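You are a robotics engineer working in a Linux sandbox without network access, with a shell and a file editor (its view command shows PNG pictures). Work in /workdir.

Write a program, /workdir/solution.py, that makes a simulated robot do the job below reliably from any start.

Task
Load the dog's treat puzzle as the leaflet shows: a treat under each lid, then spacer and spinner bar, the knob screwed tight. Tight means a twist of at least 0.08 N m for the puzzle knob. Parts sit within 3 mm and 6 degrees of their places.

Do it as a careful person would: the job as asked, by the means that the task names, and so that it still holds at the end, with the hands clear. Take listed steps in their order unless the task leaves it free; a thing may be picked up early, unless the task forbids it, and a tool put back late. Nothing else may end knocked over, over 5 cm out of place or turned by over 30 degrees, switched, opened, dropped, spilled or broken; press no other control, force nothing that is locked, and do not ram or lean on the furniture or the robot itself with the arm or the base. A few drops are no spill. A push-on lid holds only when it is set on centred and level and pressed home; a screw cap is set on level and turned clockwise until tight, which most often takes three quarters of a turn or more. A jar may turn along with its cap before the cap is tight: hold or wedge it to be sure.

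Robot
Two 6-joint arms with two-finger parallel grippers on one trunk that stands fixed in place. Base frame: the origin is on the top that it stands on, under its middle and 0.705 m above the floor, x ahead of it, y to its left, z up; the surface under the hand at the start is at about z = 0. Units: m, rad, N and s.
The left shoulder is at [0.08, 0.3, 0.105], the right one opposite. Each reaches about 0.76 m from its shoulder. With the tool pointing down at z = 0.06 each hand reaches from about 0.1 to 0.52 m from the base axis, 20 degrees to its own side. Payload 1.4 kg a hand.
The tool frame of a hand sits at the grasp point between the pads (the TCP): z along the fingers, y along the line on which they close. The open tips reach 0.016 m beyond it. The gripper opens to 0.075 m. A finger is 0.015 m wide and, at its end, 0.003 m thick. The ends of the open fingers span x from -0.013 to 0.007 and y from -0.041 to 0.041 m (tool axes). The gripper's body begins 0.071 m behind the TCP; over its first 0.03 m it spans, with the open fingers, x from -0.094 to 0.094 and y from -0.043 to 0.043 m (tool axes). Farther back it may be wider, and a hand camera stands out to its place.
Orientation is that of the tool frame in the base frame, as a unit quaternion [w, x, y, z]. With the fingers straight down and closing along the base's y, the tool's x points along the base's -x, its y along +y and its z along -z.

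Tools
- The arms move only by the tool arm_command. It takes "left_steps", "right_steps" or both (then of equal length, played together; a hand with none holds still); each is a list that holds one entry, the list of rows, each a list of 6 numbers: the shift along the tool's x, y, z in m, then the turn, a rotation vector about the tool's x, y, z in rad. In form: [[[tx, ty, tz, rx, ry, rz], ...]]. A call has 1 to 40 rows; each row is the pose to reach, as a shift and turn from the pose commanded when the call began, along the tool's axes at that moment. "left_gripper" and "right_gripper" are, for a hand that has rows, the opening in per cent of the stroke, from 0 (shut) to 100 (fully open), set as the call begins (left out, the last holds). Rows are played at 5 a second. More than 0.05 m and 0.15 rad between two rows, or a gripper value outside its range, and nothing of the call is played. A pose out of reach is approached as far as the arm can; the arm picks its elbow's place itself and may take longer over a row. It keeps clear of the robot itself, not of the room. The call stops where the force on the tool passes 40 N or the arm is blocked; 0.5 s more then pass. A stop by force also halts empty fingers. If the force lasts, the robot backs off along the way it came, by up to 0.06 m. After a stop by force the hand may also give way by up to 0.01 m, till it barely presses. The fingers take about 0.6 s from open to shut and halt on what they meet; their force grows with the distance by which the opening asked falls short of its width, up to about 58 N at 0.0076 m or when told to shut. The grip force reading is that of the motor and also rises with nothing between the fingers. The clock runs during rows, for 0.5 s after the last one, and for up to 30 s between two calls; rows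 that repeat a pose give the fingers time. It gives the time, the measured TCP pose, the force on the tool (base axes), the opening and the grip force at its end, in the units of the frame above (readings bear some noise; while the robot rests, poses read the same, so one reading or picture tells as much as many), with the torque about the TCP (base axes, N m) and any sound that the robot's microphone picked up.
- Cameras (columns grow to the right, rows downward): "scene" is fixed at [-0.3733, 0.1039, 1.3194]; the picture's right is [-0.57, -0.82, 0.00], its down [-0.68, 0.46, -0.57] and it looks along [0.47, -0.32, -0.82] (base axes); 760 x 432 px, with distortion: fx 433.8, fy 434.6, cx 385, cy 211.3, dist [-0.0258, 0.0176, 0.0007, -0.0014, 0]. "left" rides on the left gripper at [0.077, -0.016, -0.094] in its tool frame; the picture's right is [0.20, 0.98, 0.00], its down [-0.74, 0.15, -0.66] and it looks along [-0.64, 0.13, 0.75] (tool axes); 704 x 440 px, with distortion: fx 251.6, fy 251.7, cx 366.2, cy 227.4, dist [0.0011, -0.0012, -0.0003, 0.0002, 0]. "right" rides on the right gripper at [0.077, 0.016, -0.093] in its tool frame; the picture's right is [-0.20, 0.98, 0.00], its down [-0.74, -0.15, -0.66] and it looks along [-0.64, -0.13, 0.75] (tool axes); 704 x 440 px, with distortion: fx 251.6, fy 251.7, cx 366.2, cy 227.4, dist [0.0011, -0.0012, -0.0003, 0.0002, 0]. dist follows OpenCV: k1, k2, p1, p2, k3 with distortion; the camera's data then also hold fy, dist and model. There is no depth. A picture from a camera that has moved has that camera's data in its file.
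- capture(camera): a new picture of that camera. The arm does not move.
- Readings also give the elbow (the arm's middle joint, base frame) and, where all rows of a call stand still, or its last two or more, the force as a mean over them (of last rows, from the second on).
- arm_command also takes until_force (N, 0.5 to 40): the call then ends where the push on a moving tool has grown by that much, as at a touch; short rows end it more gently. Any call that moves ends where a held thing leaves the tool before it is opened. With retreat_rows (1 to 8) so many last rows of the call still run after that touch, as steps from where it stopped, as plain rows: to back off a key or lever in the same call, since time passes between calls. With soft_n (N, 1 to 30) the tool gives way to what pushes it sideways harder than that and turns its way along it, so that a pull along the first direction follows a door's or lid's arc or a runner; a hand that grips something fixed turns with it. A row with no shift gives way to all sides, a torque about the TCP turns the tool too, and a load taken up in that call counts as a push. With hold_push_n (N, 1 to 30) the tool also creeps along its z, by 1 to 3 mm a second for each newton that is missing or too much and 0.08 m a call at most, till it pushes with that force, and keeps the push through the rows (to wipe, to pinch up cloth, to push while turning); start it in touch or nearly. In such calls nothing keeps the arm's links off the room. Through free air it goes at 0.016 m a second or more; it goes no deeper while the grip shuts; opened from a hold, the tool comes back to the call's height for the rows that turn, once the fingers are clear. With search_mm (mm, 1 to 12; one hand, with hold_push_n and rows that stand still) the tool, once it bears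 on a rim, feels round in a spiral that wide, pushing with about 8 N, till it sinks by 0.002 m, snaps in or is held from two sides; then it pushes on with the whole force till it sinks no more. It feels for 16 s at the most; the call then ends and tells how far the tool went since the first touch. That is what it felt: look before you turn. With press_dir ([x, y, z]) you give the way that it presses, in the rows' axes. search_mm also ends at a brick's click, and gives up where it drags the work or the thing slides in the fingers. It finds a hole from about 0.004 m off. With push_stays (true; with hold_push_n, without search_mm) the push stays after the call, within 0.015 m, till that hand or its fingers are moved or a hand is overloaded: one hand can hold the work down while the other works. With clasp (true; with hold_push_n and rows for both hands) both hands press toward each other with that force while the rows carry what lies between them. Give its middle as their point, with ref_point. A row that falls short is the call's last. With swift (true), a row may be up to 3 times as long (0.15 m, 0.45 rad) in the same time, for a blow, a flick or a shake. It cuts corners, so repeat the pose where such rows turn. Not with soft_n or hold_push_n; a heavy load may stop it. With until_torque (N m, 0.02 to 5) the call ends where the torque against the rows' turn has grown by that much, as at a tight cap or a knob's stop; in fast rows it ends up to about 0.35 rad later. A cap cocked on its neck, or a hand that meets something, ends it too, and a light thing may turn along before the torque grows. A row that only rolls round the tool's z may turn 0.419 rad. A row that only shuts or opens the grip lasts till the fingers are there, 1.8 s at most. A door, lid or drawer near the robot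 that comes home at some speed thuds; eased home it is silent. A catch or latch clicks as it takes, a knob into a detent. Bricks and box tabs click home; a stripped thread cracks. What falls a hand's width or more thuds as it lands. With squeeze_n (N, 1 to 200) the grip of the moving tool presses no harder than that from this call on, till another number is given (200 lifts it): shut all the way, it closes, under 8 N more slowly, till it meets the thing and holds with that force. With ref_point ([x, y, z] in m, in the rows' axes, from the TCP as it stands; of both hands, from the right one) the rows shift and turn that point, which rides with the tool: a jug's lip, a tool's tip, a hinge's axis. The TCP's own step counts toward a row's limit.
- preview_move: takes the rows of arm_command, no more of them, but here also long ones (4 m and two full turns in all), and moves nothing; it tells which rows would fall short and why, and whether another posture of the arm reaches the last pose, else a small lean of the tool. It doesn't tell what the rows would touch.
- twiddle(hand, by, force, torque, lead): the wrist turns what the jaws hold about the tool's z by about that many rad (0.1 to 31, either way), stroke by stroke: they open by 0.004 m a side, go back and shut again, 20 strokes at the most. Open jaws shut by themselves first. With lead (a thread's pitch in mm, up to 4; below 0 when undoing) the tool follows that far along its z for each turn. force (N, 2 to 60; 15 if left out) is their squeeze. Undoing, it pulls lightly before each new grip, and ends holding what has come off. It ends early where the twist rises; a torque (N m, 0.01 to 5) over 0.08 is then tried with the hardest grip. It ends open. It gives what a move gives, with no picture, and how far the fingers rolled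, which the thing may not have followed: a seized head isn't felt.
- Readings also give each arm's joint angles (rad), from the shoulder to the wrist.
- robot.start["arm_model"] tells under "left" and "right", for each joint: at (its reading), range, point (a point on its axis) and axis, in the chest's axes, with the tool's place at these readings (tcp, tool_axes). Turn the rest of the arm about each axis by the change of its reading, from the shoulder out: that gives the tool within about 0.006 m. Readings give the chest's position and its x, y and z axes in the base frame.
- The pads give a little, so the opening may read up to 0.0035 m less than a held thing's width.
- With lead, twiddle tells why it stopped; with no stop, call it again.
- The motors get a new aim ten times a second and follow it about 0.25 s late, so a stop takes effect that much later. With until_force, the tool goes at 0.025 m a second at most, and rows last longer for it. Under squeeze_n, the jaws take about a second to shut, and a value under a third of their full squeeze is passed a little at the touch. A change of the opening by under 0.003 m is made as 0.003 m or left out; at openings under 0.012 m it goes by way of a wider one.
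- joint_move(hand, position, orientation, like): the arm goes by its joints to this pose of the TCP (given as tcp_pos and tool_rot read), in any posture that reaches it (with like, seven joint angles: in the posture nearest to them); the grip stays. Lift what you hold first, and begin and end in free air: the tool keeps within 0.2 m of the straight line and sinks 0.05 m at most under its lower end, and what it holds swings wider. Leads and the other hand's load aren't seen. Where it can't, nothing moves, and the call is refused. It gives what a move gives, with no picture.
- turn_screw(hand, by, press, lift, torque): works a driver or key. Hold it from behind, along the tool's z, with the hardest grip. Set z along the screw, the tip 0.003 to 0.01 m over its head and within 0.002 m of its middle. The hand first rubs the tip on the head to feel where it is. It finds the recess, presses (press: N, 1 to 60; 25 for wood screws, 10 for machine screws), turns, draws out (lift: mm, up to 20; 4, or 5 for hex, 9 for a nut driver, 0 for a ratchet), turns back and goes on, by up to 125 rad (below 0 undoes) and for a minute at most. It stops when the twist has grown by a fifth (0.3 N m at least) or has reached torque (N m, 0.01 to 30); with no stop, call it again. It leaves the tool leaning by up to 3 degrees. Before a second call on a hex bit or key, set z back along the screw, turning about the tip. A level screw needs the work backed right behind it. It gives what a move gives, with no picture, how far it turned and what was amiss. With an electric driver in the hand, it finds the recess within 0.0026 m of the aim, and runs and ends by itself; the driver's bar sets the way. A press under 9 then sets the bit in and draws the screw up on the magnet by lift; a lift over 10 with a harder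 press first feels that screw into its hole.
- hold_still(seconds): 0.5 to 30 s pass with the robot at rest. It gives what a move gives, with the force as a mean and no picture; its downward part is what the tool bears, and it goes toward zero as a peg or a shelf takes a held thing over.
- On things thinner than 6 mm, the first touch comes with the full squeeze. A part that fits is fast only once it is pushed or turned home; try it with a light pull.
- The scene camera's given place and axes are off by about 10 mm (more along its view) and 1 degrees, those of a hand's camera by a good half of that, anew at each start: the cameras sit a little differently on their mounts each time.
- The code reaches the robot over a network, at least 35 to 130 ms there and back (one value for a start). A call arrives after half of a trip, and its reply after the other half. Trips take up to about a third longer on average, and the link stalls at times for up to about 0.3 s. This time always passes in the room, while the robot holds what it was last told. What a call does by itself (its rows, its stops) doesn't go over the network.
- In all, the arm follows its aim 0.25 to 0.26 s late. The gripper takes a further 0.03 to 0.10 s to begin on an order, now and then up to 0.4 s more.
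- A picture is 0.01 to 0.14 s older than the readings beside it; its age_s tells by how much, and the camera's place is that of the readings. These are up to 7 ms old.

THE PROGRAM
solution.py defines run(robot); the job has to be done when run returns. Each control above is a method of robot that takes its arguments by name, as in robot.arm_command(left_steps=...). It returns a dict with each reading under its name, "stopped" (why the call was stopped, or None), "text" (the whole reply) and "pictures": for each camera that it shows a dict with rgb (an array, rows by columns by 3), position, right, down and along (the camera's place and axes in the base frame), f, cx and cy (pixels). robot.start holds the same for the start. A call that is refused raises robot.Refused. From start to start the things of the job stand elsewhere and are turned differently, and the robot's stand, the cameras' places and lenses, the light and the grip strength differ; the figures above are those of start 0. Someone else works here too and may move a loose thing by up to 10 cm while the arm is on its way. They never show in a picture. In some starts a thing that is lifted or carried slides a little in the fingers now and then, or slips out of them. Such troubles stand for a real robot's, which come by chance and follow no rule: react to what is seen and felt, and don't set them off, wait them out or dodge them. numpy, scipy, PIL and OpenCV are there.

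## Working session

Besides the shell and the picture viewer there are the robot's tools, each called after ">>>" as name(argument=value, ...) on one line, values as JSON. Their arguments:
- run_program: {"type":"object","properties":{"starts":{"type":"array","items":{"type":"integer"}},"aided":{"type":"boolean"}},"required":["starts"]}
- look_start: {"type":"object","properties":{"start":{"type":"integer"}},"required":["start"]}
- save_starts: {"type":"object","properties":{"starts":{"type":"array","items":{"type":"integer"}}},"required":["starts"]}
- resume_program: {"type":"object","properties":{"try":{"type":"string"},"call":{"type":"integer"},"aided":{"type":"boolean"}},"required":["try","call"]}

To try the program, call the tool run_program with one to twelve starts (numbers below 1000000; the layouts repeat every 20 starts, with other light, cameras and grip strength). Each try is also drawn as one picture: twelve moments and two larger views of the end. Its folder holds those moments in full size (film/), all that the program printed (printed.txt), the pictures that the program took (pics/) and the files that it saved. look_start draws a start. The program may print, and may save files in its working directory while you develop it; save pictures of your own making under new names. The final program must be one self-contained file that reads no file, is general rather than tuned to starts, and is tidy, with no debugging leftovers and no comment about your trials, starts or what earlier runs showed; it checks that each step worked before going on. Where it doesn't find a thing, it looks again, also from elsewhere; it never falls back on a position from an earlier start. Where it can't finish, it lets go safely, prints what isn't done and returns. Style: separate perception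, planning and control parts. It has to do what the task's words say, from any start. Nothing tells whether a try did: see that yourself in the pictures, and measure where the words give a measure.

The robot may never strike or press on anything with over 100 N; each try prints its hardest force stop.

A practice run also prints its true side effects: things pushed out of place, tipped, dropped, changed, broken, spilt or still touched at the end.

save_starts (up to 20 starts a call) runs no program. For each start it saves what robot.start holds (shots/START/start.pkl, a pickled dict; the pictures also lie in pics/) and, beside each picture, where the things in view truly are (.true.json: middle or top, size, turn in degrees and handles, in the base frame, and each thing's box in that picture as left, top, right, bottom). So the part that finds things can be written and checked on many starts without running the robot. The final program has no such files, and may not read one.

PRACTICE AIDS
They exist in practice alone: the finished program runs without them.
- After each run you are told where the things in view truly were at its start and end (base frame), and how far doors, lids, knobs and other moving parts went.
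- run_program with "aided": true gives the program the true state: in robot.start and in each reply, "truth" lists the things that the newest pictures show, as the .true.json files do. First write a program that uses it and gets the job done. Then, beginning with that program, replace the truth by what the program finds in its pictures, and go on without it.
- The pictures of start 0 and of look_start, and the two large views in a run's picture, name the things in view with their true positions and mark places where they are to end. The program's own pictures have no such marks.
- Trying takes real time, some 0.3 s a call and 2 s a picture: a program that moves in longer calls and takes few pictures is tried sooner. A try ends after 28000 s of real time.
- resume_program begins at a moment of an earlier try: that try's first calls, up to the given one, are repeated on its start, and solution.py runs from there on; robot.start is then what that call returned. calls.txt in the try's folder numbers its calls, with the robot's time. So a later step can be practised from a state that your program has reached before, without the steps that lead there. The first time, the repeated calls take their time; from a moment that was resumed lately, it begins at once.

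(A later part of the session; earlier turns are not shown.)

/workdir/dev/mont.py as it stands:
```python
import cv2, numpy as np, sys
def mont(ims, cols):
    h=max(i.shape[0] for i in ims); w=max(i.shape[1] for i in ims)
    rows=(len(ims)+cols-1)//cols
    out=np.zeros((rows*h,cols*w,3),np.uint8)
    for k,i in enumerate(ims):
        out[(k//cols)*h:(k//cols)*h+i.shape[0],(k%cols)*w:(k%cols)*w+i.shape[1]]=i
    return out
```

View /workdir/view/z.png

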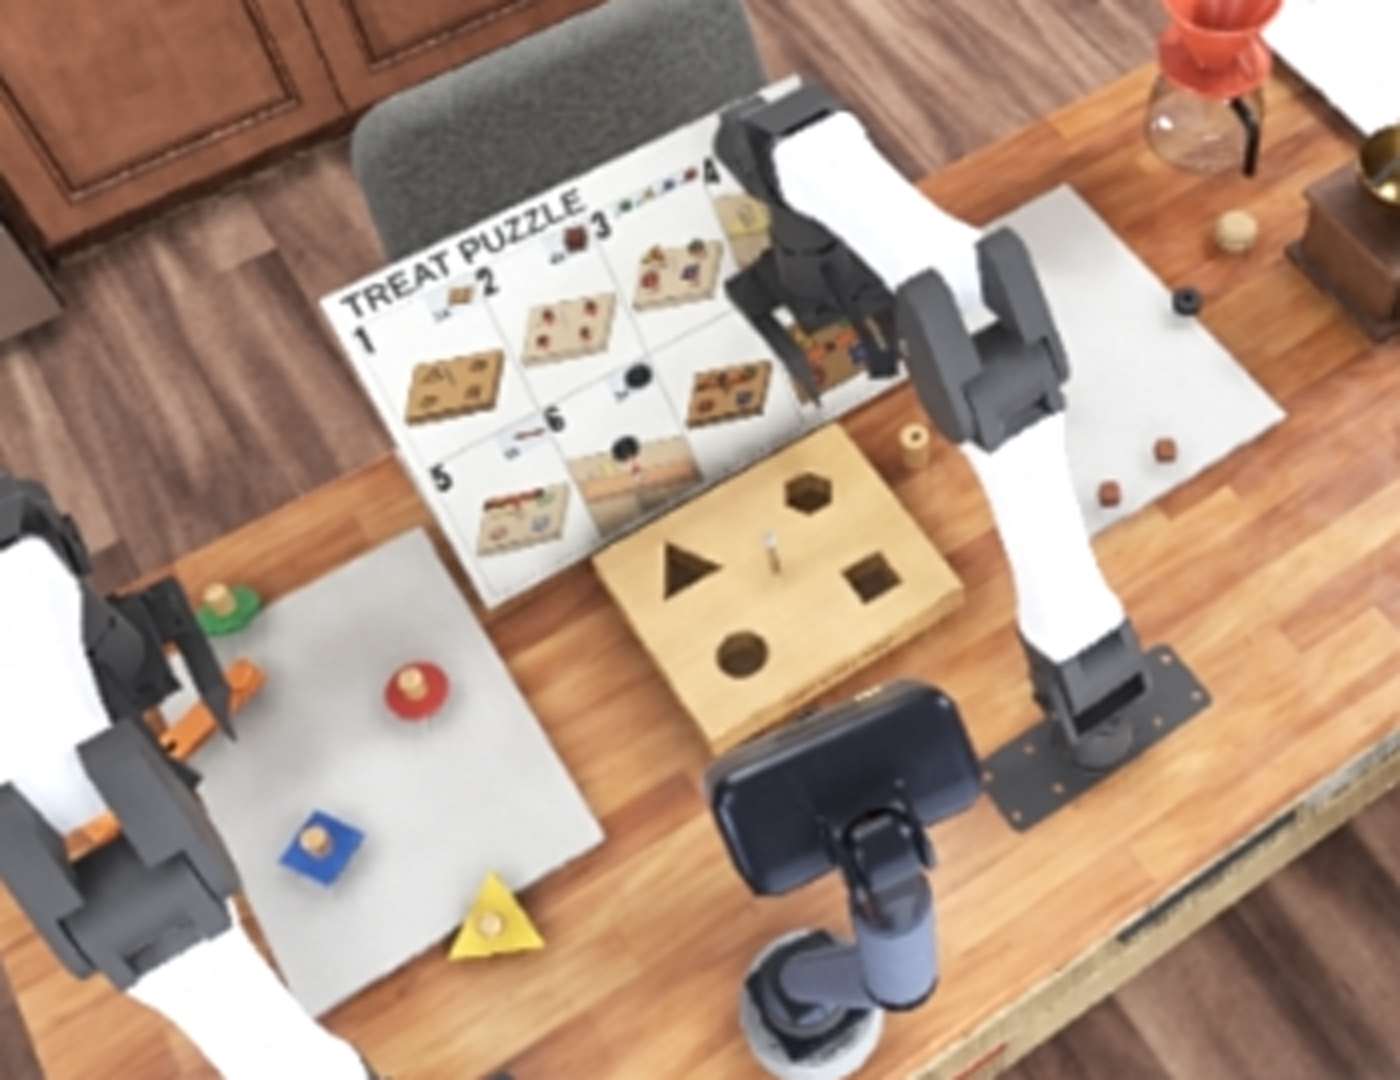

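View /workdir/view/sc0.png

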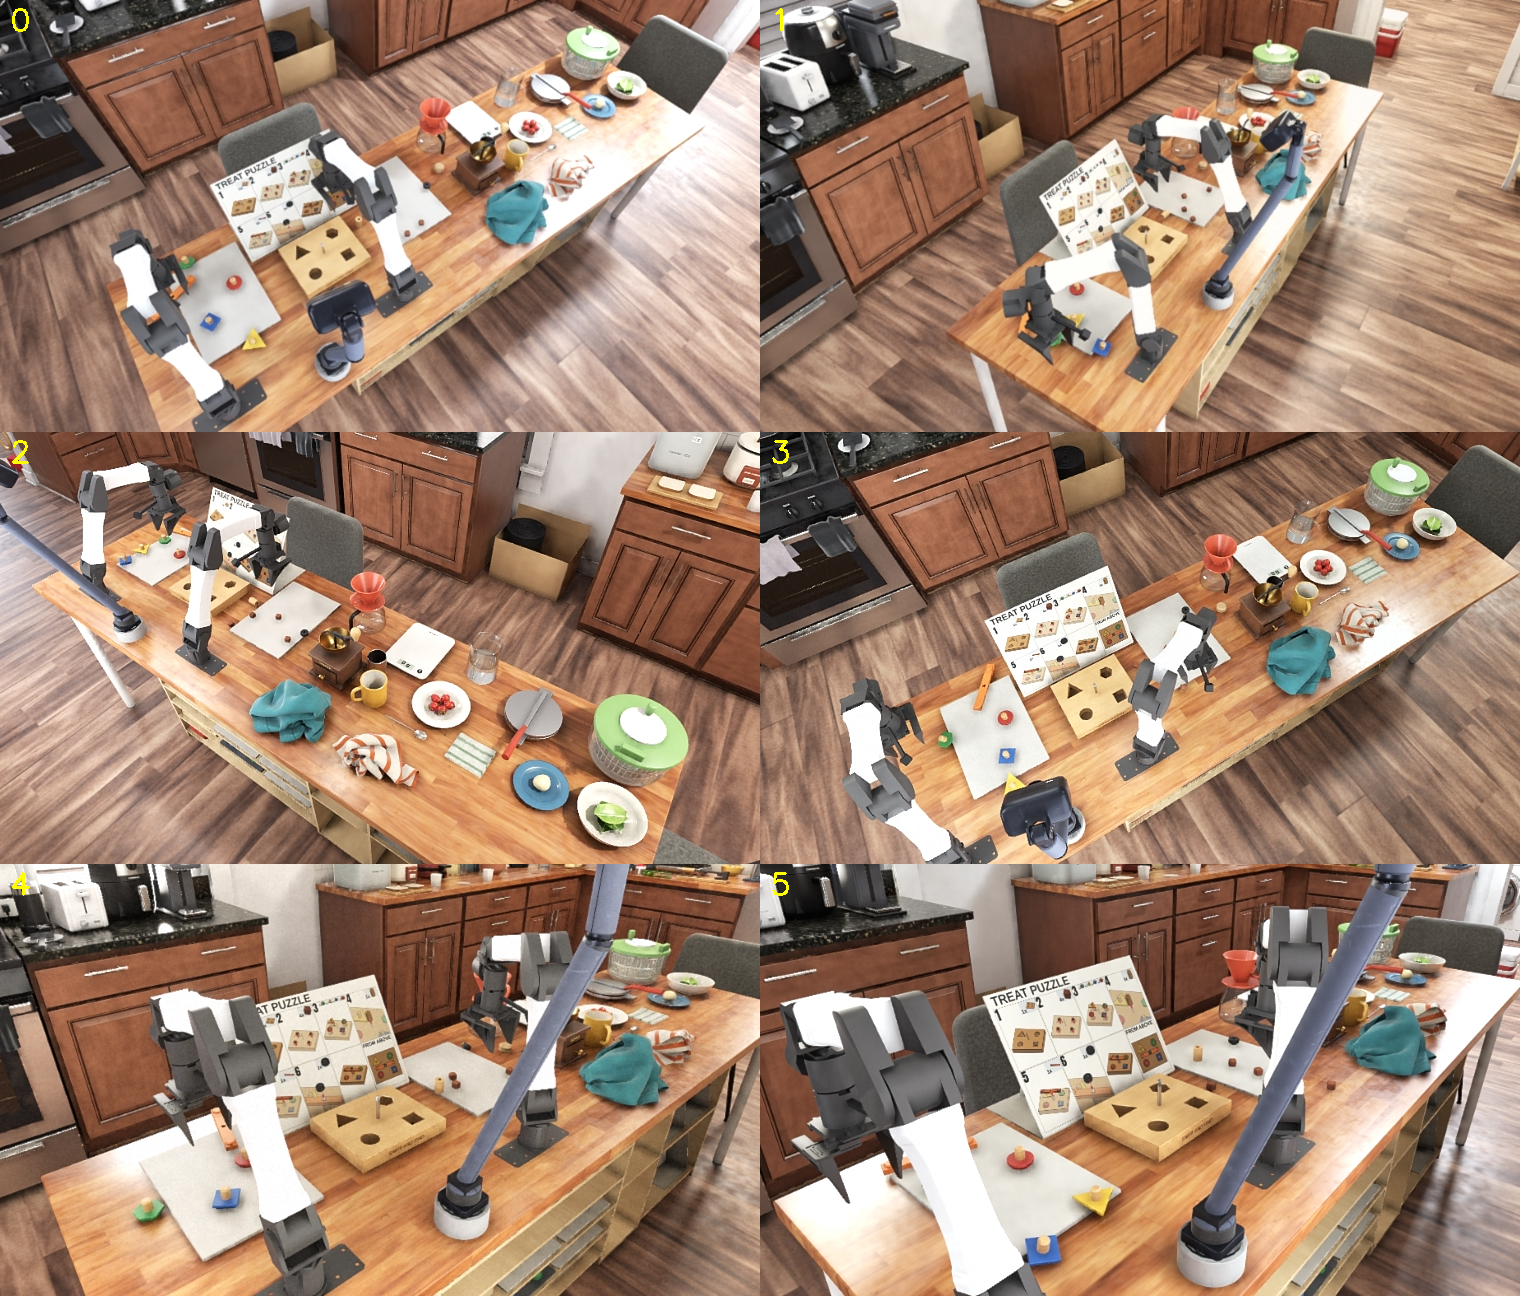

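```bash
cd /workdir; python3 - <<'EOF'
import json,collections,pickle
T=collections.defaultdict(list)
for s in range(20):
    d=json.load(open(f'/workdir/shots/{s}/pics/000_scene.true.json'))
    for t in d['things']:
        T[t['name']].append((s,t))
for n,l in T.items():
    print('==',n,set(tuple(t['size']) for s,t in l))
    print('; '.join(f"{s}:{t['centre'][0]:.3f},{t['centre'][1]:.3f},{t['centre'][2]:.3f} y{t['yaw']:.0f}"+(f" T{t['tilt']}" if t['tilt'] else '') for s,t in l))
for s in range(20):
    d=pickle.load(open(f'shots/{s}/start.pkl','rb'))
    print(s,d['left_tcp_pos'],d['left_tool_rot'],d['right_tcp_pos'],d['right_tool_rot'],d['pictures']['left']['f'],d['pictures']['right']['f'],d['pictures']['left']['rgb'].shape,d['chest position'])
EOF
```

```text
== round lid {(0.05, 0.05, 0.035)}
0:0.397,0.130,0.027 y-90; 1:0.397,0.230,0.027 y-90; 2:0.397,0.230,0.027 y-90; 3:0.397,0.030,0.027 y-90; 4:0.397,0.230,0.027 y-90; 5:0.399,0.037,0.027 y-90; 6:0.400,0.039,0.027 y-90; 7:0.397,0.230,0.027 y-90; 8:0.397,0.130,0.027 y-90; 9:0.397,0.030,0.027 y-90; 10:0.313,0.131,0.027 y-90; 11:0.396,0.248,0.027 y-88; 12:0.391,0.145,0.027 y-92; 13:0.334,0.388,0.027 y-92; 14:0.397,0.230,0.027 y-90; 15:0.375,0.146,0.027 y-94; 16:0.347,0.130,0.027 y-90; 17:0.396,0.235,0.027 y-92; 18:0.397,0.230,0.027 y-90; 19:0.395,0.234,0.027 y-91
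== dog treat {(0.019, 0.019, 0.018)}
0:0.235,-0.508,0.018 y61; 0:0.227,-0.440,0.018 y-28; 0:0.334,-0.457,0.018 y-71; 0:0.371,-0.414,0.018 y-144; 1:0.292,-0.483,0.018 y-174; 1:0.256,-0.288,0.018 y148; 1:0.312,-0.320,0.018 y-125; 1:0.354,-0.392,0.018 y51; 2:0.231,-0.268,0.009 y-180; 2:0.286,-0.497,0.018 y-154; 2:0.304,-0.305,0.018 y-84; 2:0.352,-0.390,0.018 y27; 3:0.196,-0.520,0.014 y141 T27; 3:0.254,-0.619,0.018 y-78; 3:0.354,-0.428,0.009 y48; 3:0.351,-0.553,0.018 y34; 4:0.290,-0.506,0.018 y175; 4:0.370,-0.363,0.018 y154; 4:0.332,-0.336,0.018 y-1; 5:0.107,-0.638,0.009 y116; 5:0.266,-0.573,0.018 y-115; 5:0.317,-0.450,0.009 y-88; 5:0.341,-0.574,0.018 y-144; 6:0.172,-0.462,0.009 y176; 6:0.182,-0.621,0.010 y84 T90; 6:0.370,-0.489,0.018 y135; 6:0.449,-0.615,0.018 y-150; 7:0.146,-0.243,0.009 y-108; 7:0.238,-0.386,0.018 y23; 7:0.310,-0.349,0.018 y-113; 7:0.330,-0.239,0.009 y100; 8:0.170,-0.545,0.009 y69; 8:0.367,-0.425,0.018 y2; 8:0.316,-0.399,0.018 y-88; 9:0.191,-0.577,0.010 y168 T90; 9:0.320,-0.454,0.009 y61; 9:0.366,-0.573,0.018 y-127; 10:0.143,-0.452,0.013 y-29 T35; 10:0.194,-0.594,0.018 y-137; 10:0.259,-0.404,0.018 y-127; 10:0.252,-0.510,0.018 y-90; 11:0.294,-0.497,0.018 y-116; 11:0.259,-0.472,0.018 y85; 11:0.303,-0.314,0.018 y-47; 11:0.363,-0.240,0.009 y85; 12:0.252,-0.576,0.018 y-121; 12:0.191,-0.532,0.010 y-116 T90; 12:0.385,-0.516,0.018 y81; 13:0.177,-0.272,0.018 y-90; 13:0.249,-0.079,0.009 y73; 13:0.292,-0.116,0.010 y-25 T90; 14:0.239,-0.244,0.009 y5; 14:0.266,-0.270,0.010 y-176 T90; 14:0.296,-0.242,0.009 y-53; 14:0.388,-0.413,0.018 y-34; 15:0.199,-0.534,0.015 y43 T31; 15:0.253,-0.471,0.018 y-118; 15:0.476,-0.519,0.018 y160; 15:0.300,-0.330,0.009 y174; 16:0.133,-0.538,0.010 y-76 T90; 16:0.183,-0.343,0.009 y-166; 16:0.322,-0.417,0.018 y-113; 16:0.289,-0.470,0.018 y87; 17:0.214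,-0.303,0.018 y133; 17:0.364,-0.323,0.018 y-66; 17:0.322,-0.250,0.009 y92; 18:0.144,-0.284,0.009 y161; 18:0.263,-0.270,0.013 y34 T24; 18:0.467,-0.419,0.018 y61; 18:0.367,-0.310,0.018 y-81; 19:0.276,-0.427,0.018 y153; 19:0.534,-0.416,0.018 y-173; 19:0.357,-0.259,0.010 y-118 T90
== square lid {(0.046, 0.046, 0.035)}
0:0.317,0.244,0.027 y-150; 1:0.189,0.372,0.022 y-165 T15; 2:0.239,0.382,0.027 y-31; 3:0.276,0.072,0.027 y60; 4:0.310,0.315,0.027 y-123; 5:0.190,0.157,0.023 y-32 T13; 6:0.196,0.040,0.023 y-143 T15; 7:0.191,0.335,0.022 y93 T18; 8:0.312,0.254,0.027 y-26; 9:0.075,0.076,0.018 y-111; 10:0.152,0.235,0.027 y45; 11:0.223,0.354,0.027 y-116; 12:0.072,0.136,0.018 y-1; 13:0.044,0.456,0.018 y-75; 14:0.290,0.360,0.027 y169; 15:0.285,0.182,0.027 y-86; 16:0.237,0.276,0.027 y-94; 17:0.192,0.374,0.022 y-102 T16; 18:0.230,0.381,0.027 y16; 19:0.247,0.369,0.027 y-44
== triangular lid {(0.071, 0.062, 0.035)}
0:0.179,0.157,0.020 y121 T21; 1:0.320,0.330,0.027 y162; 2:0.338,0.389,0.027 y-76; 3:0.177,0.082,0.019 y142 T15; 5:0.221,0.032,0.027 y-59; 6:0.263,0.153,0.027 y-112; 7:0.280,0.261,0.027 y119; 8:0.207,0.136,0.027 y128; 9:0.229,0.154,0.027 y165; 10:0.182,0.136,0.027 y-33; 11:0.190,0.240,0.023 y-118 T14; 12:0.263,0.161,0.027 y166; 13:0.241,0.422,0.027 y179; 14:0.191,0.368,0.022 y107 T17; 15:0.160,0.217,0.020 y49 T17; 16:0.146,0.187,0.024 y-17 T13; 17:0.277,0.281,0.027 y31; 18:0.225,0.238,0.027 y-38; 19:0.262,0.273,0.027 y0
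== hexagonal lid {(0.055, 0.048, 0.035)}
0:0.559,0.229,0.023 y75 T20; 1:0.334,0.424,0.022 y173 T16; 2:0.429,0.371,0.027 y73; 3:0.427,0.223,0.023 y165 T17; 4:0.382,0.438,0.018 y10; 5:0.450,0.173,0.027 y122; 6:0.468,0.250,0.018 y106; 7:0.380,0.425,0.022 y-27 T15; 8:0.397,0.240,0.027 y-78; 9:0.369,0.156,0.027 y-164; 10:0.293,0.305,0.027 y28; 11:0.357,0.370,0.027 y-91; 12:0.418,0.320,0.027 y29; 13:0.493,0.373,0.024 y-172 T22; 14:0.409,0.378,0.027 y-132; 15:0.352,0.321,0.027 y172; 16:0.353,0.272,0.027 y173; 17:0.357,0.413,0.027 y81; 18:0.408,0.307,0.027 y63; 19:0.456,0.380,0.027 y-23
== wooden spacer {(0.024, 0.024, 0.036)}
0:0.364,-0.329,0.018 y50; 1:0.363,-0.259,0.012 y-3 T90; 2:0.365,-0.248,0.012 y-4 T90; 3:0.370,-0.607,0.027 y117; 4:0.347,-0.289,0.027 y-154; 5:0.427,-0.545,0.027 y-90; 6:0.427,-0.545,0.027 y-90; 7:0.362,-0.398,0.027 y18; 8:0.345,-0.515,0.027 y148; 9:0.364,-0.426,0.018 y-121; 10:0.316,-0.443,0.027 y-70; 11:0.334,-0.414,0.027 y-76; 12:0.307,-0.501,0.027 y157; 13:0.321,-0.236,0.027 y29; 14:0.342,-0.237,0.018 y-176; 15:0.360,-0.328,0.018 y21; 16:0.278,-0.326,0.018 y-75; 17:0.319,-0.354,0.027 y-103; 18:0.354,-0.236,0.018 y19; 19:0.294,-0.283,0.027 y116
== spinner bar {(0.17, 0.026, 0.016)}
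0:0.463,0.309,0.017 y108 T6; 1:0.467,0.390,0.017 y122; 2:0.515,0.362,0.017 y-79; 3:0.542,0.050,0.017 y144; 4:0.539,0.217,0.017 y-13; 5:0.540,0.136,0.017 y-106; 6:0.546,0.073,0.017 y69; 7:0.535,0.343,0.017 y-75; 8:0.490,0.239,0.017 y-112; 9:0.534,0.172,0.017 y167; 10:0.446,0.210,0.017 y85; 11:0.530,0.278,0.017 y-99; 12:0.522,0.218,0.017 y85; 13:0.452,0.455,0.017 y12; 14:0.536,0.255,0.017 y44; 15:0.467,0.164,0.017 y-94; 16:0.456,0.220,0.017 y71; 17:0.531,0.229,0.017 y-31; 18:0.549,0.233,0.017 y-20 T6; 19:0.523,0.249,0.017 y171
== puzzle knob {(0.029, 0.029, 0.016)}
0:0.354,-0.627,0.017 y-78; 1:0.532,-0.539,0.011 y10 T36; 2:0.342,-0.526,0.017 y23; 3:0.454,-0.700,0.017 y37; 4:0.478,-0.535,0.013 y-12 T46; 5:0.416,-0.695,0.017 y-115; 6:0.347,-0.722,0.017 y128; 7:0.504,-0.436,0.017 y-165; 8:0.340,-0.584,0.017 y-16; 9:0.359,-0.672,0.017 y-126; 10:0.415,-0.634,0.013 y-73 T51; 11:0.523,-0.466,0.017 y-61; 12:0.466,-0.610,0.017 y100; 13:0.272,-0.376,0.017 y-170; 14:0.471,-0.508,0.017 y170; 16:0.419,-0.594,0.017 y-14; 17:0.509,-0.458,0.017 y-107; 18:0.346,-0.504,0.017 y26; 19:0.481,-0.520,0.017 y63
== puzzle lid board {(0.245, 0.34, 0.009)}
0:0.377,0.185,0.005 y-90; 1:0.377,0.285,0.005 y-90; 2:0.377,0.285,0.005 y-90; 3:0.377,0.085,0.005 y-90; 4:0.377,0.285,0.005 y-90; 5:0.379,0.092,0.005 y-90; 6:0.380,0.094,0.005 y-90; 7:0.377,0.285,0.005 y-90; 8:0.377,0.185,0.005 y-90; 9:0.377,0.085,0.005 y-90; 10:0.293,0.186,0.005 y-90; 11:0.374,0.302,0.005 y-88; 12:0.374,0.201,0.005 y-92; 13:0.315,0.444,0.005 y-92; 14:0.377,0.285,0.005 y-90; 15:0.359,0.202,0.005 y-94; 16:0.327,0.185,0.005 y-90; 17:0.378,0.291,0.005 y-92; 18:0.377,0.285,0.005 y-90; 19:0.376,0.289,0.005 y-91
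== treat puzzle {(0.24, 0.2, 0.097)}
0:0.317,-0.160,0.049 y-90; 1:0.317,-0.060,0.049 y-90; 2:0.317,-0.060,0.049 y-90; 3:0.317,-0.260,0.049 y-90; 5:0.317,-0.260,0.049 y-90; 7:0.317,-0.060,0.049 y-90; 8:0.317,-0.160,0.049 y-90; 9:0.317,-0.260,0.049 y-90; 14:0.317,-0.060,0.049 y-90; 17:0.317,-0.060,0.049 y-90; 18:0.317,-0.060,0.049 y-90
== puzzle leaflet {(0.42, 0.193, 0.265)}
0:0.537,-0.160,0.133 y-90; 1:0.537,-0.060,0.133 y-90; 2:0.537,-0.060,0.133 y-90; 7:0.537,-0.060,0.133 y-90; 8:0.537,-0.160,0.133 y-90; 9:0.537,-0.260,0.133 y-90; 14:0.537,-0.060,0.133 y-90; 17:0.537,-0.060,0.133 y-90; 18:0.537,-0.060,0.133 y-90
== dog treat board {(0.245, 0.34, 0.009)}
0:0.377,-0.505,0.005 y-90; 1:0.377,-0.405,0.005 y-90; 2:0.377,-0.405,0.005 y-90; 3:0.377,-0.605,0.005 y-90; 4:0.377,-0.405,0.005 y-90; 5:0.377,-0.605,0.005 y-90; 6:0.377,-0.605,0.005 y-90; 7:0.377,-0.405,0.005 y-90; 8:0.377,-0.505,0.005 y-90; 9:0.377,-0.605,0.005 y-90; 10:0.327,-0.505,0.005 y-90; 11:0.374,-0.415,0.005 y-92; 12:0.377,-0.505,0.005 y-90; 13:0.327,-0.255,0.005 y-90; 14:0.393,-0.419,0.005 y-94; 15:0.377,-0.505,0.005 y-90; 16:0.327,-0.505,0.005 y-90; 17:0.377,-0.405,0.005 y-90; 18:0.377,-0.405,0.005 y-90; 19:0.377,-0.405,0.005 y-90
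== coffee pad {(0.039, 0.039, 0.012)}
0:0.400,-0.725,0.018 y0; 1:0.400,-0.625,0.018 y0; 2:0.400,-0.625,0.018 y0; 3:0.400,-0.825,0.018 y0; 3:0.400,-0.825,0.006 y0; 4:0.400,-0.625,0.018 y0; 4:0.400,-0.625,0.006 y0; 5:0.400,-0.825,0.018 y0; 5:0.400,-0.825,0.006 y0; 7:0.400,-0.625,0.018 y0; 8:0.400,-0.725,0.018 y0; 8:0.400,-0.725,0.006 y0; 10:0.350,-0.725,0.018 y0; 11:0.400,-0.625,0.018 y0; 11:0.400,-0.625,0.006 y0; 12:0.400,-0.725,0.018 y0; 12:0.400,-0.725,0.006 y0; 13:0.350,-0.475,0.018 y0; 13:0.350,-0.475,0.006 y0; 14:0.400,-0.625,0.018 y0; 15:0.400,-0.725,0.018 y0; 15:0.400,-0.725,0.006 y0; 16:0.350,-0.725,0.018 y0; 16:0.350,-0.725,0.006 y0; 17:0.400,-0.625,0.018 y0; 17:0.400,-0.625,0.006 y0; 18:0.400,-0.625,0.018 y0; 19:0.400,-0.625,0.018 y0; 19:0.400,-0.625,0.006 y0
== coffee mill {(0.14, 0.14, 0.166)}
4:0.290,-0.720,0.083 y-90; 6:0.290,-0.920,0.083 y-90; 10:0.240,-0.820,0.083 y-90; 11:0.290,-0.720,0.083 y-90; 12:0.290,-0.820,0.083 y-90; 15:0.290,-0.820,0.083 y-90; 16:0.240,-0.820,0.083 y-90; 19:0.290,-0.720,0.083 y-90Traceback (most recent call last):
  File "<stdin>", line 8, in <module>
  File "<stdin>", line 8, in <genexpr>
KeyError: 'size'
```

```bash
cd /workdir; python3 - <<'EOF'
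import json,collections,pickle
T=collections.defaultdict(dict)
for s in range(20):
  for c in ['scene','left','right']:
    d=json.load(open(f'/workdir/shots/{s}/pics/000_{c}.true.json'))
    for t in d['things']:
        T[t['name']][s]=t
print({n:len(v) for n,v in T.items()})
for n in T:
    if n not in ['round lid','dog treat','square lid','triangular lid','hexagonal lid','wooden spacer','spinner bar','puzzle knob','puzzle lid board','dog treat board','coffee pad','coffee mill']:
        print(n)
        for s,t in list(T[n].items())[:(20 if 'puzzle' in n else 2)]: print('   ',s,{k:v for k,v in t.items() if k not in('name','box')})
for s in range(20):
    d=pickle.load(open(f'shots/{s}/start.pkl','rb'))
    print(s,d['left_tcp_pos'],d['left_tool_rot'],d['right_tcp_pos'],d['right_tool_rot'],d['pictures']['left']['f'],d['pictures']['right']['f'],d['pictures']['left']['rgb'].shape)
EOF
```

```text
{'round lid': 20, 'dog treat': 20, 'square lid': 20, 'triangular lid': 19, 'hexagonal lid': 20, 'wooden spacer': 20, 'spinner bar': 20, 'puzzle knob': 19, 'puzzle lid board': 20, 'treat puzzle': 11, 'puzzle leaflet': 9, 'dog treat board': 20, 'coffee pad': 18, 'coffee mill': 8, 'coffee mill drawer': 6, 'coffee dripper': 2, 'teal gym shorts': 1, 'glassware board': 1, 'coffee carafe': 1}
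treat puzzle
    0 {'centre': [0.317, -0.16, 0.049], 'size': [0.24, 0.2, 0.097], 'yaw': -90.0, 'tilt': 0, 'foot_top_z': [0.0, 0.097]}
    1 {'centre': [0.317, -0.06, 0.049], 'size': [0.24, 0.2, 0.097], 'yaw': -90.0, 'tilt': 0, 'foot_top_z': [0.0, 0.097]}
    2 {'centre': [0.317, -0.06, 0.049], 'size': [0.24, 0.2, 0.097], 'yaw': -90.0, 'tilt': 0, 'foot_top_z': [0.0, 0.097]}
    3 {'centre': [0.317, -0.26, 0.049], 'size': [0.24, 0.2, 0.097], 'yaw': -90.0, 'tilt': 0, 'foot_top_z': [0.0, 0.097]}
    5 {'centre': [0.317, -0.26, 0.049], 'size': [0.24, 0.2, 0.097], 'yaw': -90.0, 'tilt': 0, 'foot_top_z': [0.0, 0.097]}
    7 {'centre': [0.317, -0.06, 0.049], 'size': [0.24, 0.2, 0.097], 'yaw': -90.0, 'tilt': 0, 'foot_top_z': [0.0, 0.097]}
    8 {'centre': [0.317, -0.16, 0.049], 'size': [0.24, 0.2, 0.097], 'yaw': -90.0, 'tilt': 0, 'foot_top_z': [0.0, 0.097]}
    9 {'centre': [0.317, -0.26, 0.049], 'size': [0.24, 0.2, 0.097], 'yaw': -90.0, 'tilt': 0, 'foot_top_z': [0.0, 0.097]}
    14 {'centre': [0.317, -0.06, 0.049], 'size': [0.24, 0.2, 0.097], 'yaw': -90.0, 'tilt': 0, 'foot_top_z': [0.0, 0.097]}
    17 {'centre': [0.317, -0.06, 0.049], 'size': [0.24, 0.2, 0.097], 'yaw': -90.0, 'tilt': 0, 'foot_top_z': [0.0, 0.097]}
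    18 {'centre': [0.317, -0.06, 0.049], 'size': [0.24, 0.2, 0.097], 'yaw': -90.0, 'tilt': 0, 'foot_top_z': [0.0, 0.097]}
puzzle leaflet
    0 {'centre': [0.537, -0.16, 0.133], 'size': [0.42, 0.193, 0.265], 'yaw': -90.0, 'tilt': 0, 'foot_top_z': [0.0, 0.265]}
    1 {'centre': [0.537, -0.06, 0.133], 'size': [0.42, 0.193, 0.265], 'yaw': -90.0, 'tilt': 0, 'foot_top_z': [0.0, 0.265]}
    2 {'centre': [0.537, -0.06, 0.133], 'size': [0.42, 0.193, 0.265], 'yaw': -90.0, 'tilt': 0, 'foot_top_z': [0.0, 0.265]}
    7 {'centre': [0.537, -0.06, 0.133], 'size': [0.42, 0.193, 0.265], 'yaw': -90.0, 'tilt': 0, 'foot_top_z': [0.0, 0.265]}
    8 {'centre': [0.537, -0.16, 0.133], 'size': [0.42, 0.193, 0.265], 'yaw': -90.0, 'tilt': 0, 'foot_top_z': [0.0, 0.265]}
    9 {'centre': [0.537, -0.26, 0.133], 'size': [0.42, 0.193, 0.265], 'yaw': -90.0, 'tilt': 0, 'foot_top_z': [0.0, 0.265]}
    14 {'centre': [0.537, -0.06, 0.133], 'size': [0.42, 0.193, 0.265], 'yaw': -90.0, 'tilt': 0, 'foot_top_z': [0.0, 0.265]}
    17 {'centre': [0.537, -0.06, 0.133], 'size': [0.42, 0.193, 0.265], 'yaw': -90.0, 'tilt': 0, 'foot_top_z': [0.0, 0.265]}
    18 {'centre': [0.537, -0.06, 0.133], 'size': [0.42, 0.193, 0.265], 'yaw': -90.0, 'tilt': 0, 'foot_top_z': [0.0, 0.265]}
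coffee mill drawer
    4 {'centre': [0.268, -0.72, 0.032], 'handles': [[0.209, -0.72, 0.037]], 'moves': 'slides', 'axis': [-1.0, 0.0, 0.0], 'now': 0.0, 'shut_open': [0.0, 0.075]}
    6 {'centre': [0.268, -0.92, 0.032], 'handles': [[0.209, -0.92, 0.037]], 'moves': 'slides', 'axis': [-1.0, 0.0, 0.0], 'now': 0.0, 'shut_open': [0.0, 0.075]}
coffee dripper
    4 {'centre': [0.507, -0.678, 0.159], 'size': [0.143, 0.113, 0.086], 'yaw': 170.0, 'tilt': 0, 'foot_top_z': [0.116, 0.202], 'handles': [[0.444, -0.667, 0.166]]}
    13 {'centre': [0.457, -0.528, 0.159], 'size': [0.143, 0.113, 0.086], 'yaw': 170.0, 'tilt': 0, 'foot_top_z': [0.116, 0.202], 'handles': [[0.394, -0.517, 0.166]]}
teal gym shorts
    6 {'centre': [0.07, -0.933, 0.035], 'corners': [[0.119, -0.812, 0.002], [-0.009, -0.814, 0.004], [0.03, -1.048, 0.001], [0.16, -1.002, 0.043]], 'top_z': 0.122, 'own_corners': [[0.119, -0.944, 0.001], [0.114, -0.827, 0.001], [0.003, -0.814, 0.005], [-0.02, -0.962, 0.002]], 'lies_open': 0.18, 'neck': [0.049, -0.856, 0.001]}
glassware board
    9 {'centre': [0.195, -0.32, -0.192], 'size': [0.245, 0.34, 0.009], 'yaw': -90.0, 'tilt': 0, 'foot_top_z': [-0.197, -0.188]}
coffee carafe
    13 {'centre': [0.454, -0.527, 0.058], 'size': [0.157, 0.12, 0.116], 'yaw': 170.0, 'tilt': 0, 'foot_top_z': [0.0, 0.116], 'handles': [[0.384, -0.515, 0.065]]}
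0 [0.3928, 0.2943, 0.1171] [-0.015, -0.001, 1.0, -0.006] [0.3984, -0.2949, 0.1211] [-0.01, 0.003, 1.0, 0.005] 251.6 251.6 (440, 704, 3)
1 [0.2282, 0.5045, 0.1149] [-0.003, -0.002, 1.0, 0.0] [0.3974, -0.2947, 0.1216] [-0.012, 0.002, 1.0, 0.005] 251.6 251.6 (440, 704, 3)
2 [0.3982, 0.2946, 0.1156] [-0.003, -0.001, 1.0, -0.005] [0.3979, -0.2953, 0.121] [-0.011, 0.001, 1.0, 0.004] 251.6 251.6 (440, 704, 3)
3 [0.3958, 0.2945, 0.1294] [-0.008, -0.002, 1.0, -0.005] [0.172, -0.5324, 0.1184] [-0.008, 0.004, 1.0, 0.003] 251.6 251.6 (440, 704, 3)
4 [0.3968, 0.295, 0.1183] [-0.006, -0.001, 1.0, -0.006] [0.2878, -0.4434, 0.1223] [-0.003, 0.003, 1.0, 0.001] 251.6 251.6 (440, 704, 3)
5 [0.3986, 0.295, 0.1141] [-0.002, -0.002, 1.0, -0.006] [0.1757, -0.533, 0.1203] [-0.005, 0.0, 1.0, -0.001] 251.6 251.6 (440, 704, 3)
6 [0.3983, 0.2946, 0.1154] [-0.004, -0.002, 1.0, -0.006] [0.1174, -0.6397, 0.1217] [-0.002, 0.004, 1.0, -0.008] 251.6 251.6 (440, 704, 3)
7 [0.3987, 0.2948, 0.1156] [-0.001, -0.002, 1.0, -0.005] [0.3994, -0.2953, 0.1206] [-0.009, 0.0, 1.0, 0.005] 251.6 251.6 (440, 704, 3)
8 [0.3975, 0.2948, 0.1147] [-0.006, -0.001, 1.0, -0.004] [0.3984, -0.2961, 0.1204] [-0.011, -0.008, 1.0, 0.005] 251.6 251.6 (440, 704, 3)
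9 [0.3969, 0.2943, 0.1164] [-0.006, 0.0, 1.0, -0.006] [0.3978, -0.2947, 0.122] [-0.012, 0.004, 1.0, 0.006] 251.6 251.6 (440, 704, 3)
10 [0.3995, 0.2951, 0.1191] [-0.001, -0.003, 1.0, -0.005] [0.1514, -0.5374, 0.124] [-0.009, 0.003, 1.0, -0.001] 251.6 251.6 (440, 704, 3)
11 [0.3991, 0.2955, 0.1135] [-0.003, -0.002, 1.0, -0.003] [0.2825, -0.4481, 0.119] [-0.004, 0.003, 1.0, 0.003] 251.6 251.6 (440, 704, 3)
12 [0.3971, 0.2946, 0.1152] [-0.005, -0.001, 1.0, -0.006] [0.2218, -0.5065, 0.1191] [-0.007, 0.001, 1.0, 0.003] 251.6 251.6 (440, 704, 3)
13 [0.1908, 0.6246, 0.1316] [0.011, -0.003, 1.0, 0.017] [0.397, -0.2953, 0.1226] [-0.013, 0.006, 1.0, 0.004] 251.6 251.6 (440, 704, 3)
14 [0.3998, 0.295, 0.1165] [0.0, -0.002, 1.0, -0.005] [0.3984, -0.2948, 0.121] [-0.011, 0.002, 1.0, 0.005] 251.6 251.6 (440, 704, 3)
15 [0.398, 0.2951, 0.1163] [-0.004, -0.001, 1.0, -0.004] [0.2458, -0.4897, 0.1196] [-0.005, 0.001, 1.0, 0.001] 251.6 251.6 (440, 704, 3)
16 [0.3987, 0.295, 0.1256] [-0.003, -0.003, 1.0, -0.005] [0.2467, -0.4886, 0.1267] [0.001, 0.004, 1.0, -0.005] 251.6 251.6 (440, 704, 3)
17 [0.399, 0.2951, 0.1179] [-0.002, -0.002, 1.0, -0.005] [0.3974, -0.295, 0.1207] [-0.014, 0.003, 1.0, 0.005] 251.6 251.6 (440, 704, 3)
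18 [0.3975, 0.2951, 0.1233] [-0.004, -0.003, 1.0, -0.006] [0.3977, -0.2948, 0.1211] [-0.011, -0.001, 1.0, 0.005] 251.6 251.6 (440, 704, 3)
19 [0.3987, 0.2949, 0.1268] [-0.002, -0.001, 1.0, -0.005] [0.2889, -0.4383, 0.1227] [-0.003, 0.003, 1.0, 0.005] 251.6 251.6 (440, 704, 3)
```

```bash
cd /workdir; python3 -c "
import sys; sys.path.insert(0,'dev')
from mont import *
ims=[]
for s in range(6,20):
    im=cv2.imread(f'shots/{s}/pics/000_scene.png'); cv2.putText(im,str(s),(10,30),0,1,(0,255,255),2); ims.append(cv2.resize(im,None,fx=.66,fy=.66,interpolation=cv2.INTER_AREA))
cv2.imwrite(f'view/sc1.png',mont(ims,3))
"
```

```text
(no output)
```

View /workdir/view/sc1.png

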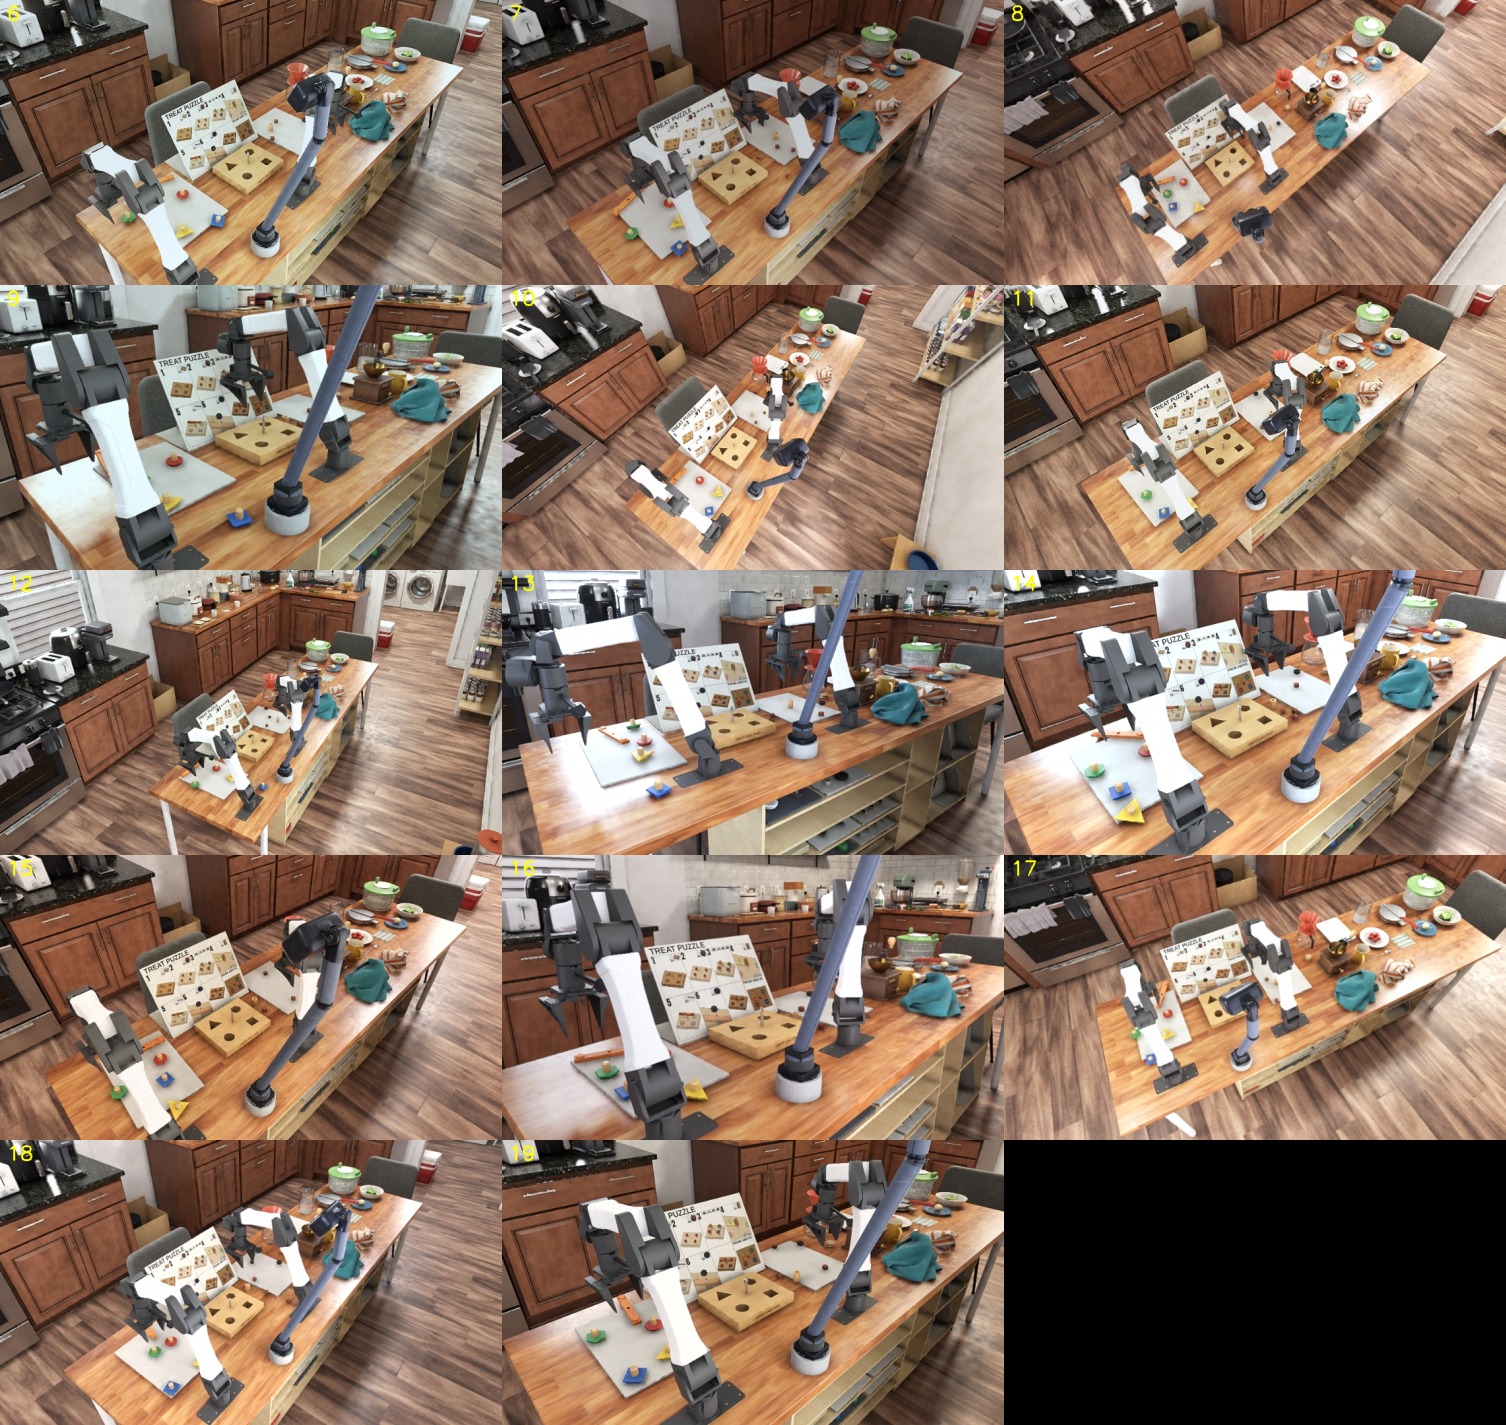

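```bash
cd /workdir; cat > dev/kin.py <<'EOF'
import numpy as np
from scipy.spatial.transform import Rotation as Rot
def rv(v): return Rot.from_rotvec(np.asarray(v,float)).as_matrix()
def q2m(q): return Rot.from_quat([q[1],q[2],q[3],q[0]]).as_matrix()
def m2q(R):
    q=Rot.from_matrix(R).as_quat(); return [float(q[3]),float(q[0]),float(q[1]),float(q[2])]
def log(R): return Rot.from_matrix(R).as_rotvec()
DOWN=np.diag([-1.,1,-1])
def tool(yaw,tilt=0.):
    return rv([0,0,yaw])@rv([0,-tilt,0])@DOWN
class Kin:
    J=[0,1,3,4,5,6]
    def __init__(s,start,side):
        m=start['arm_model'][side]; c=np.array(start['chest position'])
        s.at=np.array(m['at'])[s.J]; s.rng=np.array(m['range'])[s.J]
        s.pt=np.array(m['point'])[s.J]+c; s.ax=np.array(m['axis'])[s.J]; s.ax/=np.linalg.norm(s.ax,axis=1)[:,None]
        s.p0=np.array(m['tcp'])+c; s.R0=Rot.from_matrix(np.array(m['tool_axes']).T).as_matrix()
    def fk(s,q,full=False):
        R=np.eye(3); t=np.zeros(3); P=[];A=[]
        for i in range(6):
            P.append(R@s.pt[i]+t); A.append(R@s.ax[i])
            Ri=rv(s.ax[i]*(q[i]-s.at[i])); t=t+R@(s.pt[i]-Ri@s.pt[i]); R=R@Ri
        if full: return R@s.p0+t,R@s.R0,np.array(P),np.array(A)
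        return R@s.p0+t,R@s.R0
    def ik(s,p,R,q0=None):
        q=(s.at if q0 is None else np.array(q0)).copy()
        for it in range(80):
            pp,RR,P,A=s.fk(q,True)
            e=np.r_[p-pp,0.2*log(R@RR.T)]
            if np.linalg.norm(e)<1e-5: break
            Jm=np.r_[np.cross(A,pp-P).T,0.2*A.T]
            d=Jm.T@np.linalg.solve(Jm@Jm.T+1e-4*np.eye(6),e)
            q=np.clip(q+d*min(1,0.4/np.abs(d).max()),s.rng[:,0],s.rng[:,1])
        return q,np.linalg.norm(e)
EOF
python3 - <<'EOF'
import sys,pickle; sys.path.insert(0,'/workdir/dev')
from kin import *
st=pickle.load(open('/workdir/shots/0/start.pkl','rb'))
k=Kin(st,'left')
print(k.fk(k.at), q2m(st['left_tool_rot']))
print(k.fk(np.array([0,0,np.pi/2,np.pi/2,np.pi/2,0]),True))
k=Kin(st,'right');print(k.fk(np.array([0,0,np.pi/2,np.pi/2,np.pi/2,0]),True))
k=Kin(st,'left')
for tilt in [0,15,30,45]:
  print('tilt',tilt)
  for z in [0.01,0.05,0.1,0.15,0.2,0.25,0.3]:
    ok=[r for r in np.arange(0.04,0.8,0.02) if k.ik(np.array([0.06+r,0.3,z]),tool(0,np.radians(tilt)))[1]<1e-3]
    print('  ',z,(round(min(ok),2),round(max(ok),2)) if ok else None)
EOF
cat > dev/ex1.py <<'EOF'
import pickle,time
def rec(robot,cam,name,log):
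    r=robot.capture(camera=cam); log.append((name,{k:v for k,v in r.items()})); return r
def goto(robot,side,st,p,R,grip=None):
    p0=np.array(st[side+'_tcp_pos']); R0=q2m(st[side+'_tool_rot'])
    d=R0.T@(np.array(p)-p0); w=log(R0.T@R)
    n=int(max(np.linalg.norm(d)/0.03,np.linalg.norm(w)/0.1,1))+1
    rows=[list(np.r_[d,w]*(i+1)/n) for i in range(n)]
    kw={side+'_steps':[rows]}
    if grip is not None: kw[side+'_gripper']=grip
    t=time.time(); r=robot.arm_command(**kw)
    print(side,'goto',np.round(p,4),'->',r[side+'_tcp_pos'],'ang err',np.round(np.degrees(log(q2m(r[side+'_tool_rot'])@R.T)),1),'F',r[side+'_wrist_force'],r['stopped'],'t',r['time'],'real',round(time.time()-t,2),list(r.get('pictures',{}).keys()))
    return r
def run(robot):
    L=[]
    st=robot.start
    print([a for a in dir(robot) if not a.startswith('_')])
    st=goto(robot,'right',st,[0.33,-0.22,0.2],tool(0,0.3))
    print(st['text']); print(st.keys())
    t=time.time(); r=rec(robot,'right','a',L); print(time.time()-t, r['text'], r.keys())
    for p,R in [([0.33,-0.16,0.14],tool(0,0)),([0.30,-0.16,0.17],tool(0,0)),([0.40,-0.16,0.12],tool(0,0)),([0.44,-0.08,0.16],tool(0,0.2)),([0.46,-0.08,0.24],tool(0,0.4)),([0.46,-0.24,0.24],tool(0,0.4)),([0.44,-0.24,0.16],tool(0,0.2)),([0.38,-0.33,0.08],tool(0,0)),([0.37,-0.5,0.15],tool(-0.5,0)),([0.36,-0.625,0.06],tool(-0.5,0)),([0.33,-0.5,0.15],tool(-0.5,0))]:
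        st=goto(robot,'right',st,p,R); rec(robot,'right','b',L)
    for p,R in [([0.33,0.245,0.07],tool(0,0)),([0.36,0.245,0.07],tool(0,0)),([0.46,0.3,0.07],tool(0,0)),([0.46,0.3,0.07],tool(-1.2,0)),([0.3,0.2,0.15],tool(-0.6,0)),([0.18,0.157,0.07],tool(-0.6,0))]:
        st=goto(robot,'left',st,p,R); rec(robot,'left','b',L)
    pickle.dump(L,open('log.pkl','wb'))
EOF
cat dev/kin.py dev/ex1.py > solution.py
```

```text
(array([0.3928, 0.2943, 0.117 ]), array([[-0.99953529, -0.00157511, -0.03044216],
       [-0.00122482,  0.99993287, -0.01152175],
       [ 0.03045826, -0.0114791 , -0.99947012]])) [[-0.99954812 -0.00217943 -0.02998015]
 [-0.00181952  0.99992602 -0.01202685]
 [ 0.03000414 -0.01196686 -0.99947814]]
(array([0.2811473 , 0.29993189, 0.18857804]), array([[-1.00000000e+00, -1.56297637e-06,  2.90564335e-05],
       [-1.56134611e-06,  9.99999998e-01,  5.61068794e-05],
       [-2.90565212e-05,  5.61068340e-05, -9.99999998e-01]]), array([[0.0601    , 0.2999    , 0.064     ],
       [0.080101  , 0.29989201, 0.1049    ],
       [0.08010289, 0.29985601, 0.36893412],
       [0.32505265, 0.29987362, 0.42893906],
       [0.36461989, 0.29993194, 0.3549063 ],
       [0.32507581, 0.29996136, 0.31958726]]), array([[ 0.00000000e+00,  0.00000000e+00, -1.00000000e+00],
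       [-1.00285776e-04,  9.99999995e-01,  0.00000000e+00],
       [-1.00285776e-04,  9.99999995e-01,  6.96271176e-19],
       [-1.00285776e-04,  9.99999995e-01,  1.07324372e-20],
       [ 9.99999993e-01,  9.55360106e-05,  6.28383363e-05],
       [-7.21305690e-05, -7.81268927e-05,  9.99999994e-01]]))
(array([ 0.28105708, -0.30010274,  0.18859302]), array([[-9.99999997e-01,  4.52414087e-05, -6.70300142e-05],
       [ 4.52445614e-05,  9.99999998e-01, -4.70322205e-05],
       [ 6.70278862e-05, -4.70352531e-05, -9.99999997e-01]]), array([[ 0.0601    , -0.3001    ,  0.064     ],
       [ 0.08010096, -0.3000606 ,  0.1049    ],
       [ 0.08012784, -0.3000838 ,  0.36895344],
       [ 0.32506392, -0.30010319,  0.42887151],
       [ 0.36455358, -0.30010919,  0.35489613],
       [ 0.32510699, -0.30005011,  0.3196508 ]]), array([[ 0.00000000e+00,  0.00000000e+00,  1.00000000e+00],
       [ 3.01706601e-05,  1.00000000e+00,  0.00000000e+00],
       [ 3.01706601e-05,  1.00000000e+00, -1.54642262e-19],
       [ 3.01706601e-05,  1.00000000e+00, -1.86627753e-19],
       [-9.99999999e-01,  2.85707223e-05,  2.36152319e-05],
       [-4.27958926e-05, -4.63583962e-05, -9.99999998e-01]]))
tilt 0
   0.01 (np.float64(0.04), np.float64(0.46))
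   0.05 (np.float64(0.04), np.float64(0.44))
   0.1 (np.float64(0.04), np.float64(0.4))
   0.15 (np.float64(0.1), np.float64(0.34))
   0.2 None
   0.25 None
   0.3 None
tilt 15
   0.01 (np.float64(0.04), np.float64(0.52))
   0.05 (np.float64(0.04), np.float64(0.52))
   0.1 (np.float64(0.04), np.float64(0.48))
   0.15 (np.float64(0.08), np.float64(0.46))
   0.2 (np.float64(0.14), np.float64(0.4))
   0.25 None
   0.3 None
tilt 30
   0.01 (np.float64(0.06), np.float64(0.6))
   0.05 (np.float64(0.04), np.float64(0.58))
   0.1 (np.float64(0.04), np.float64(0.56))
   0.15 (np.float64(0.06), np.float64(0.54))
   0.2 (np.float64(0.08), np.float64(0.5))
   0.25 (np.float64(0.14), np.float64(0.44))
   0.3 (np.float64(0.24), np.float64(0.34))
tilt 45
   0.01 (np.float64(0.14), np.float64(0.66))
   0.05 (np.float64(0.12), np.float64(0.64))
   0.1 (np.float64(0.08), np.float64(0.62))
   0.15 (np.float64(0.04), np.float64(0.6))
   0.2 (np.float64(0.06), np.float64(0.58))
   0.25 (np.float64(0.08), np.float64(0.54))
   0.3 (np.float64(0.12), np.float64(0.48))
```

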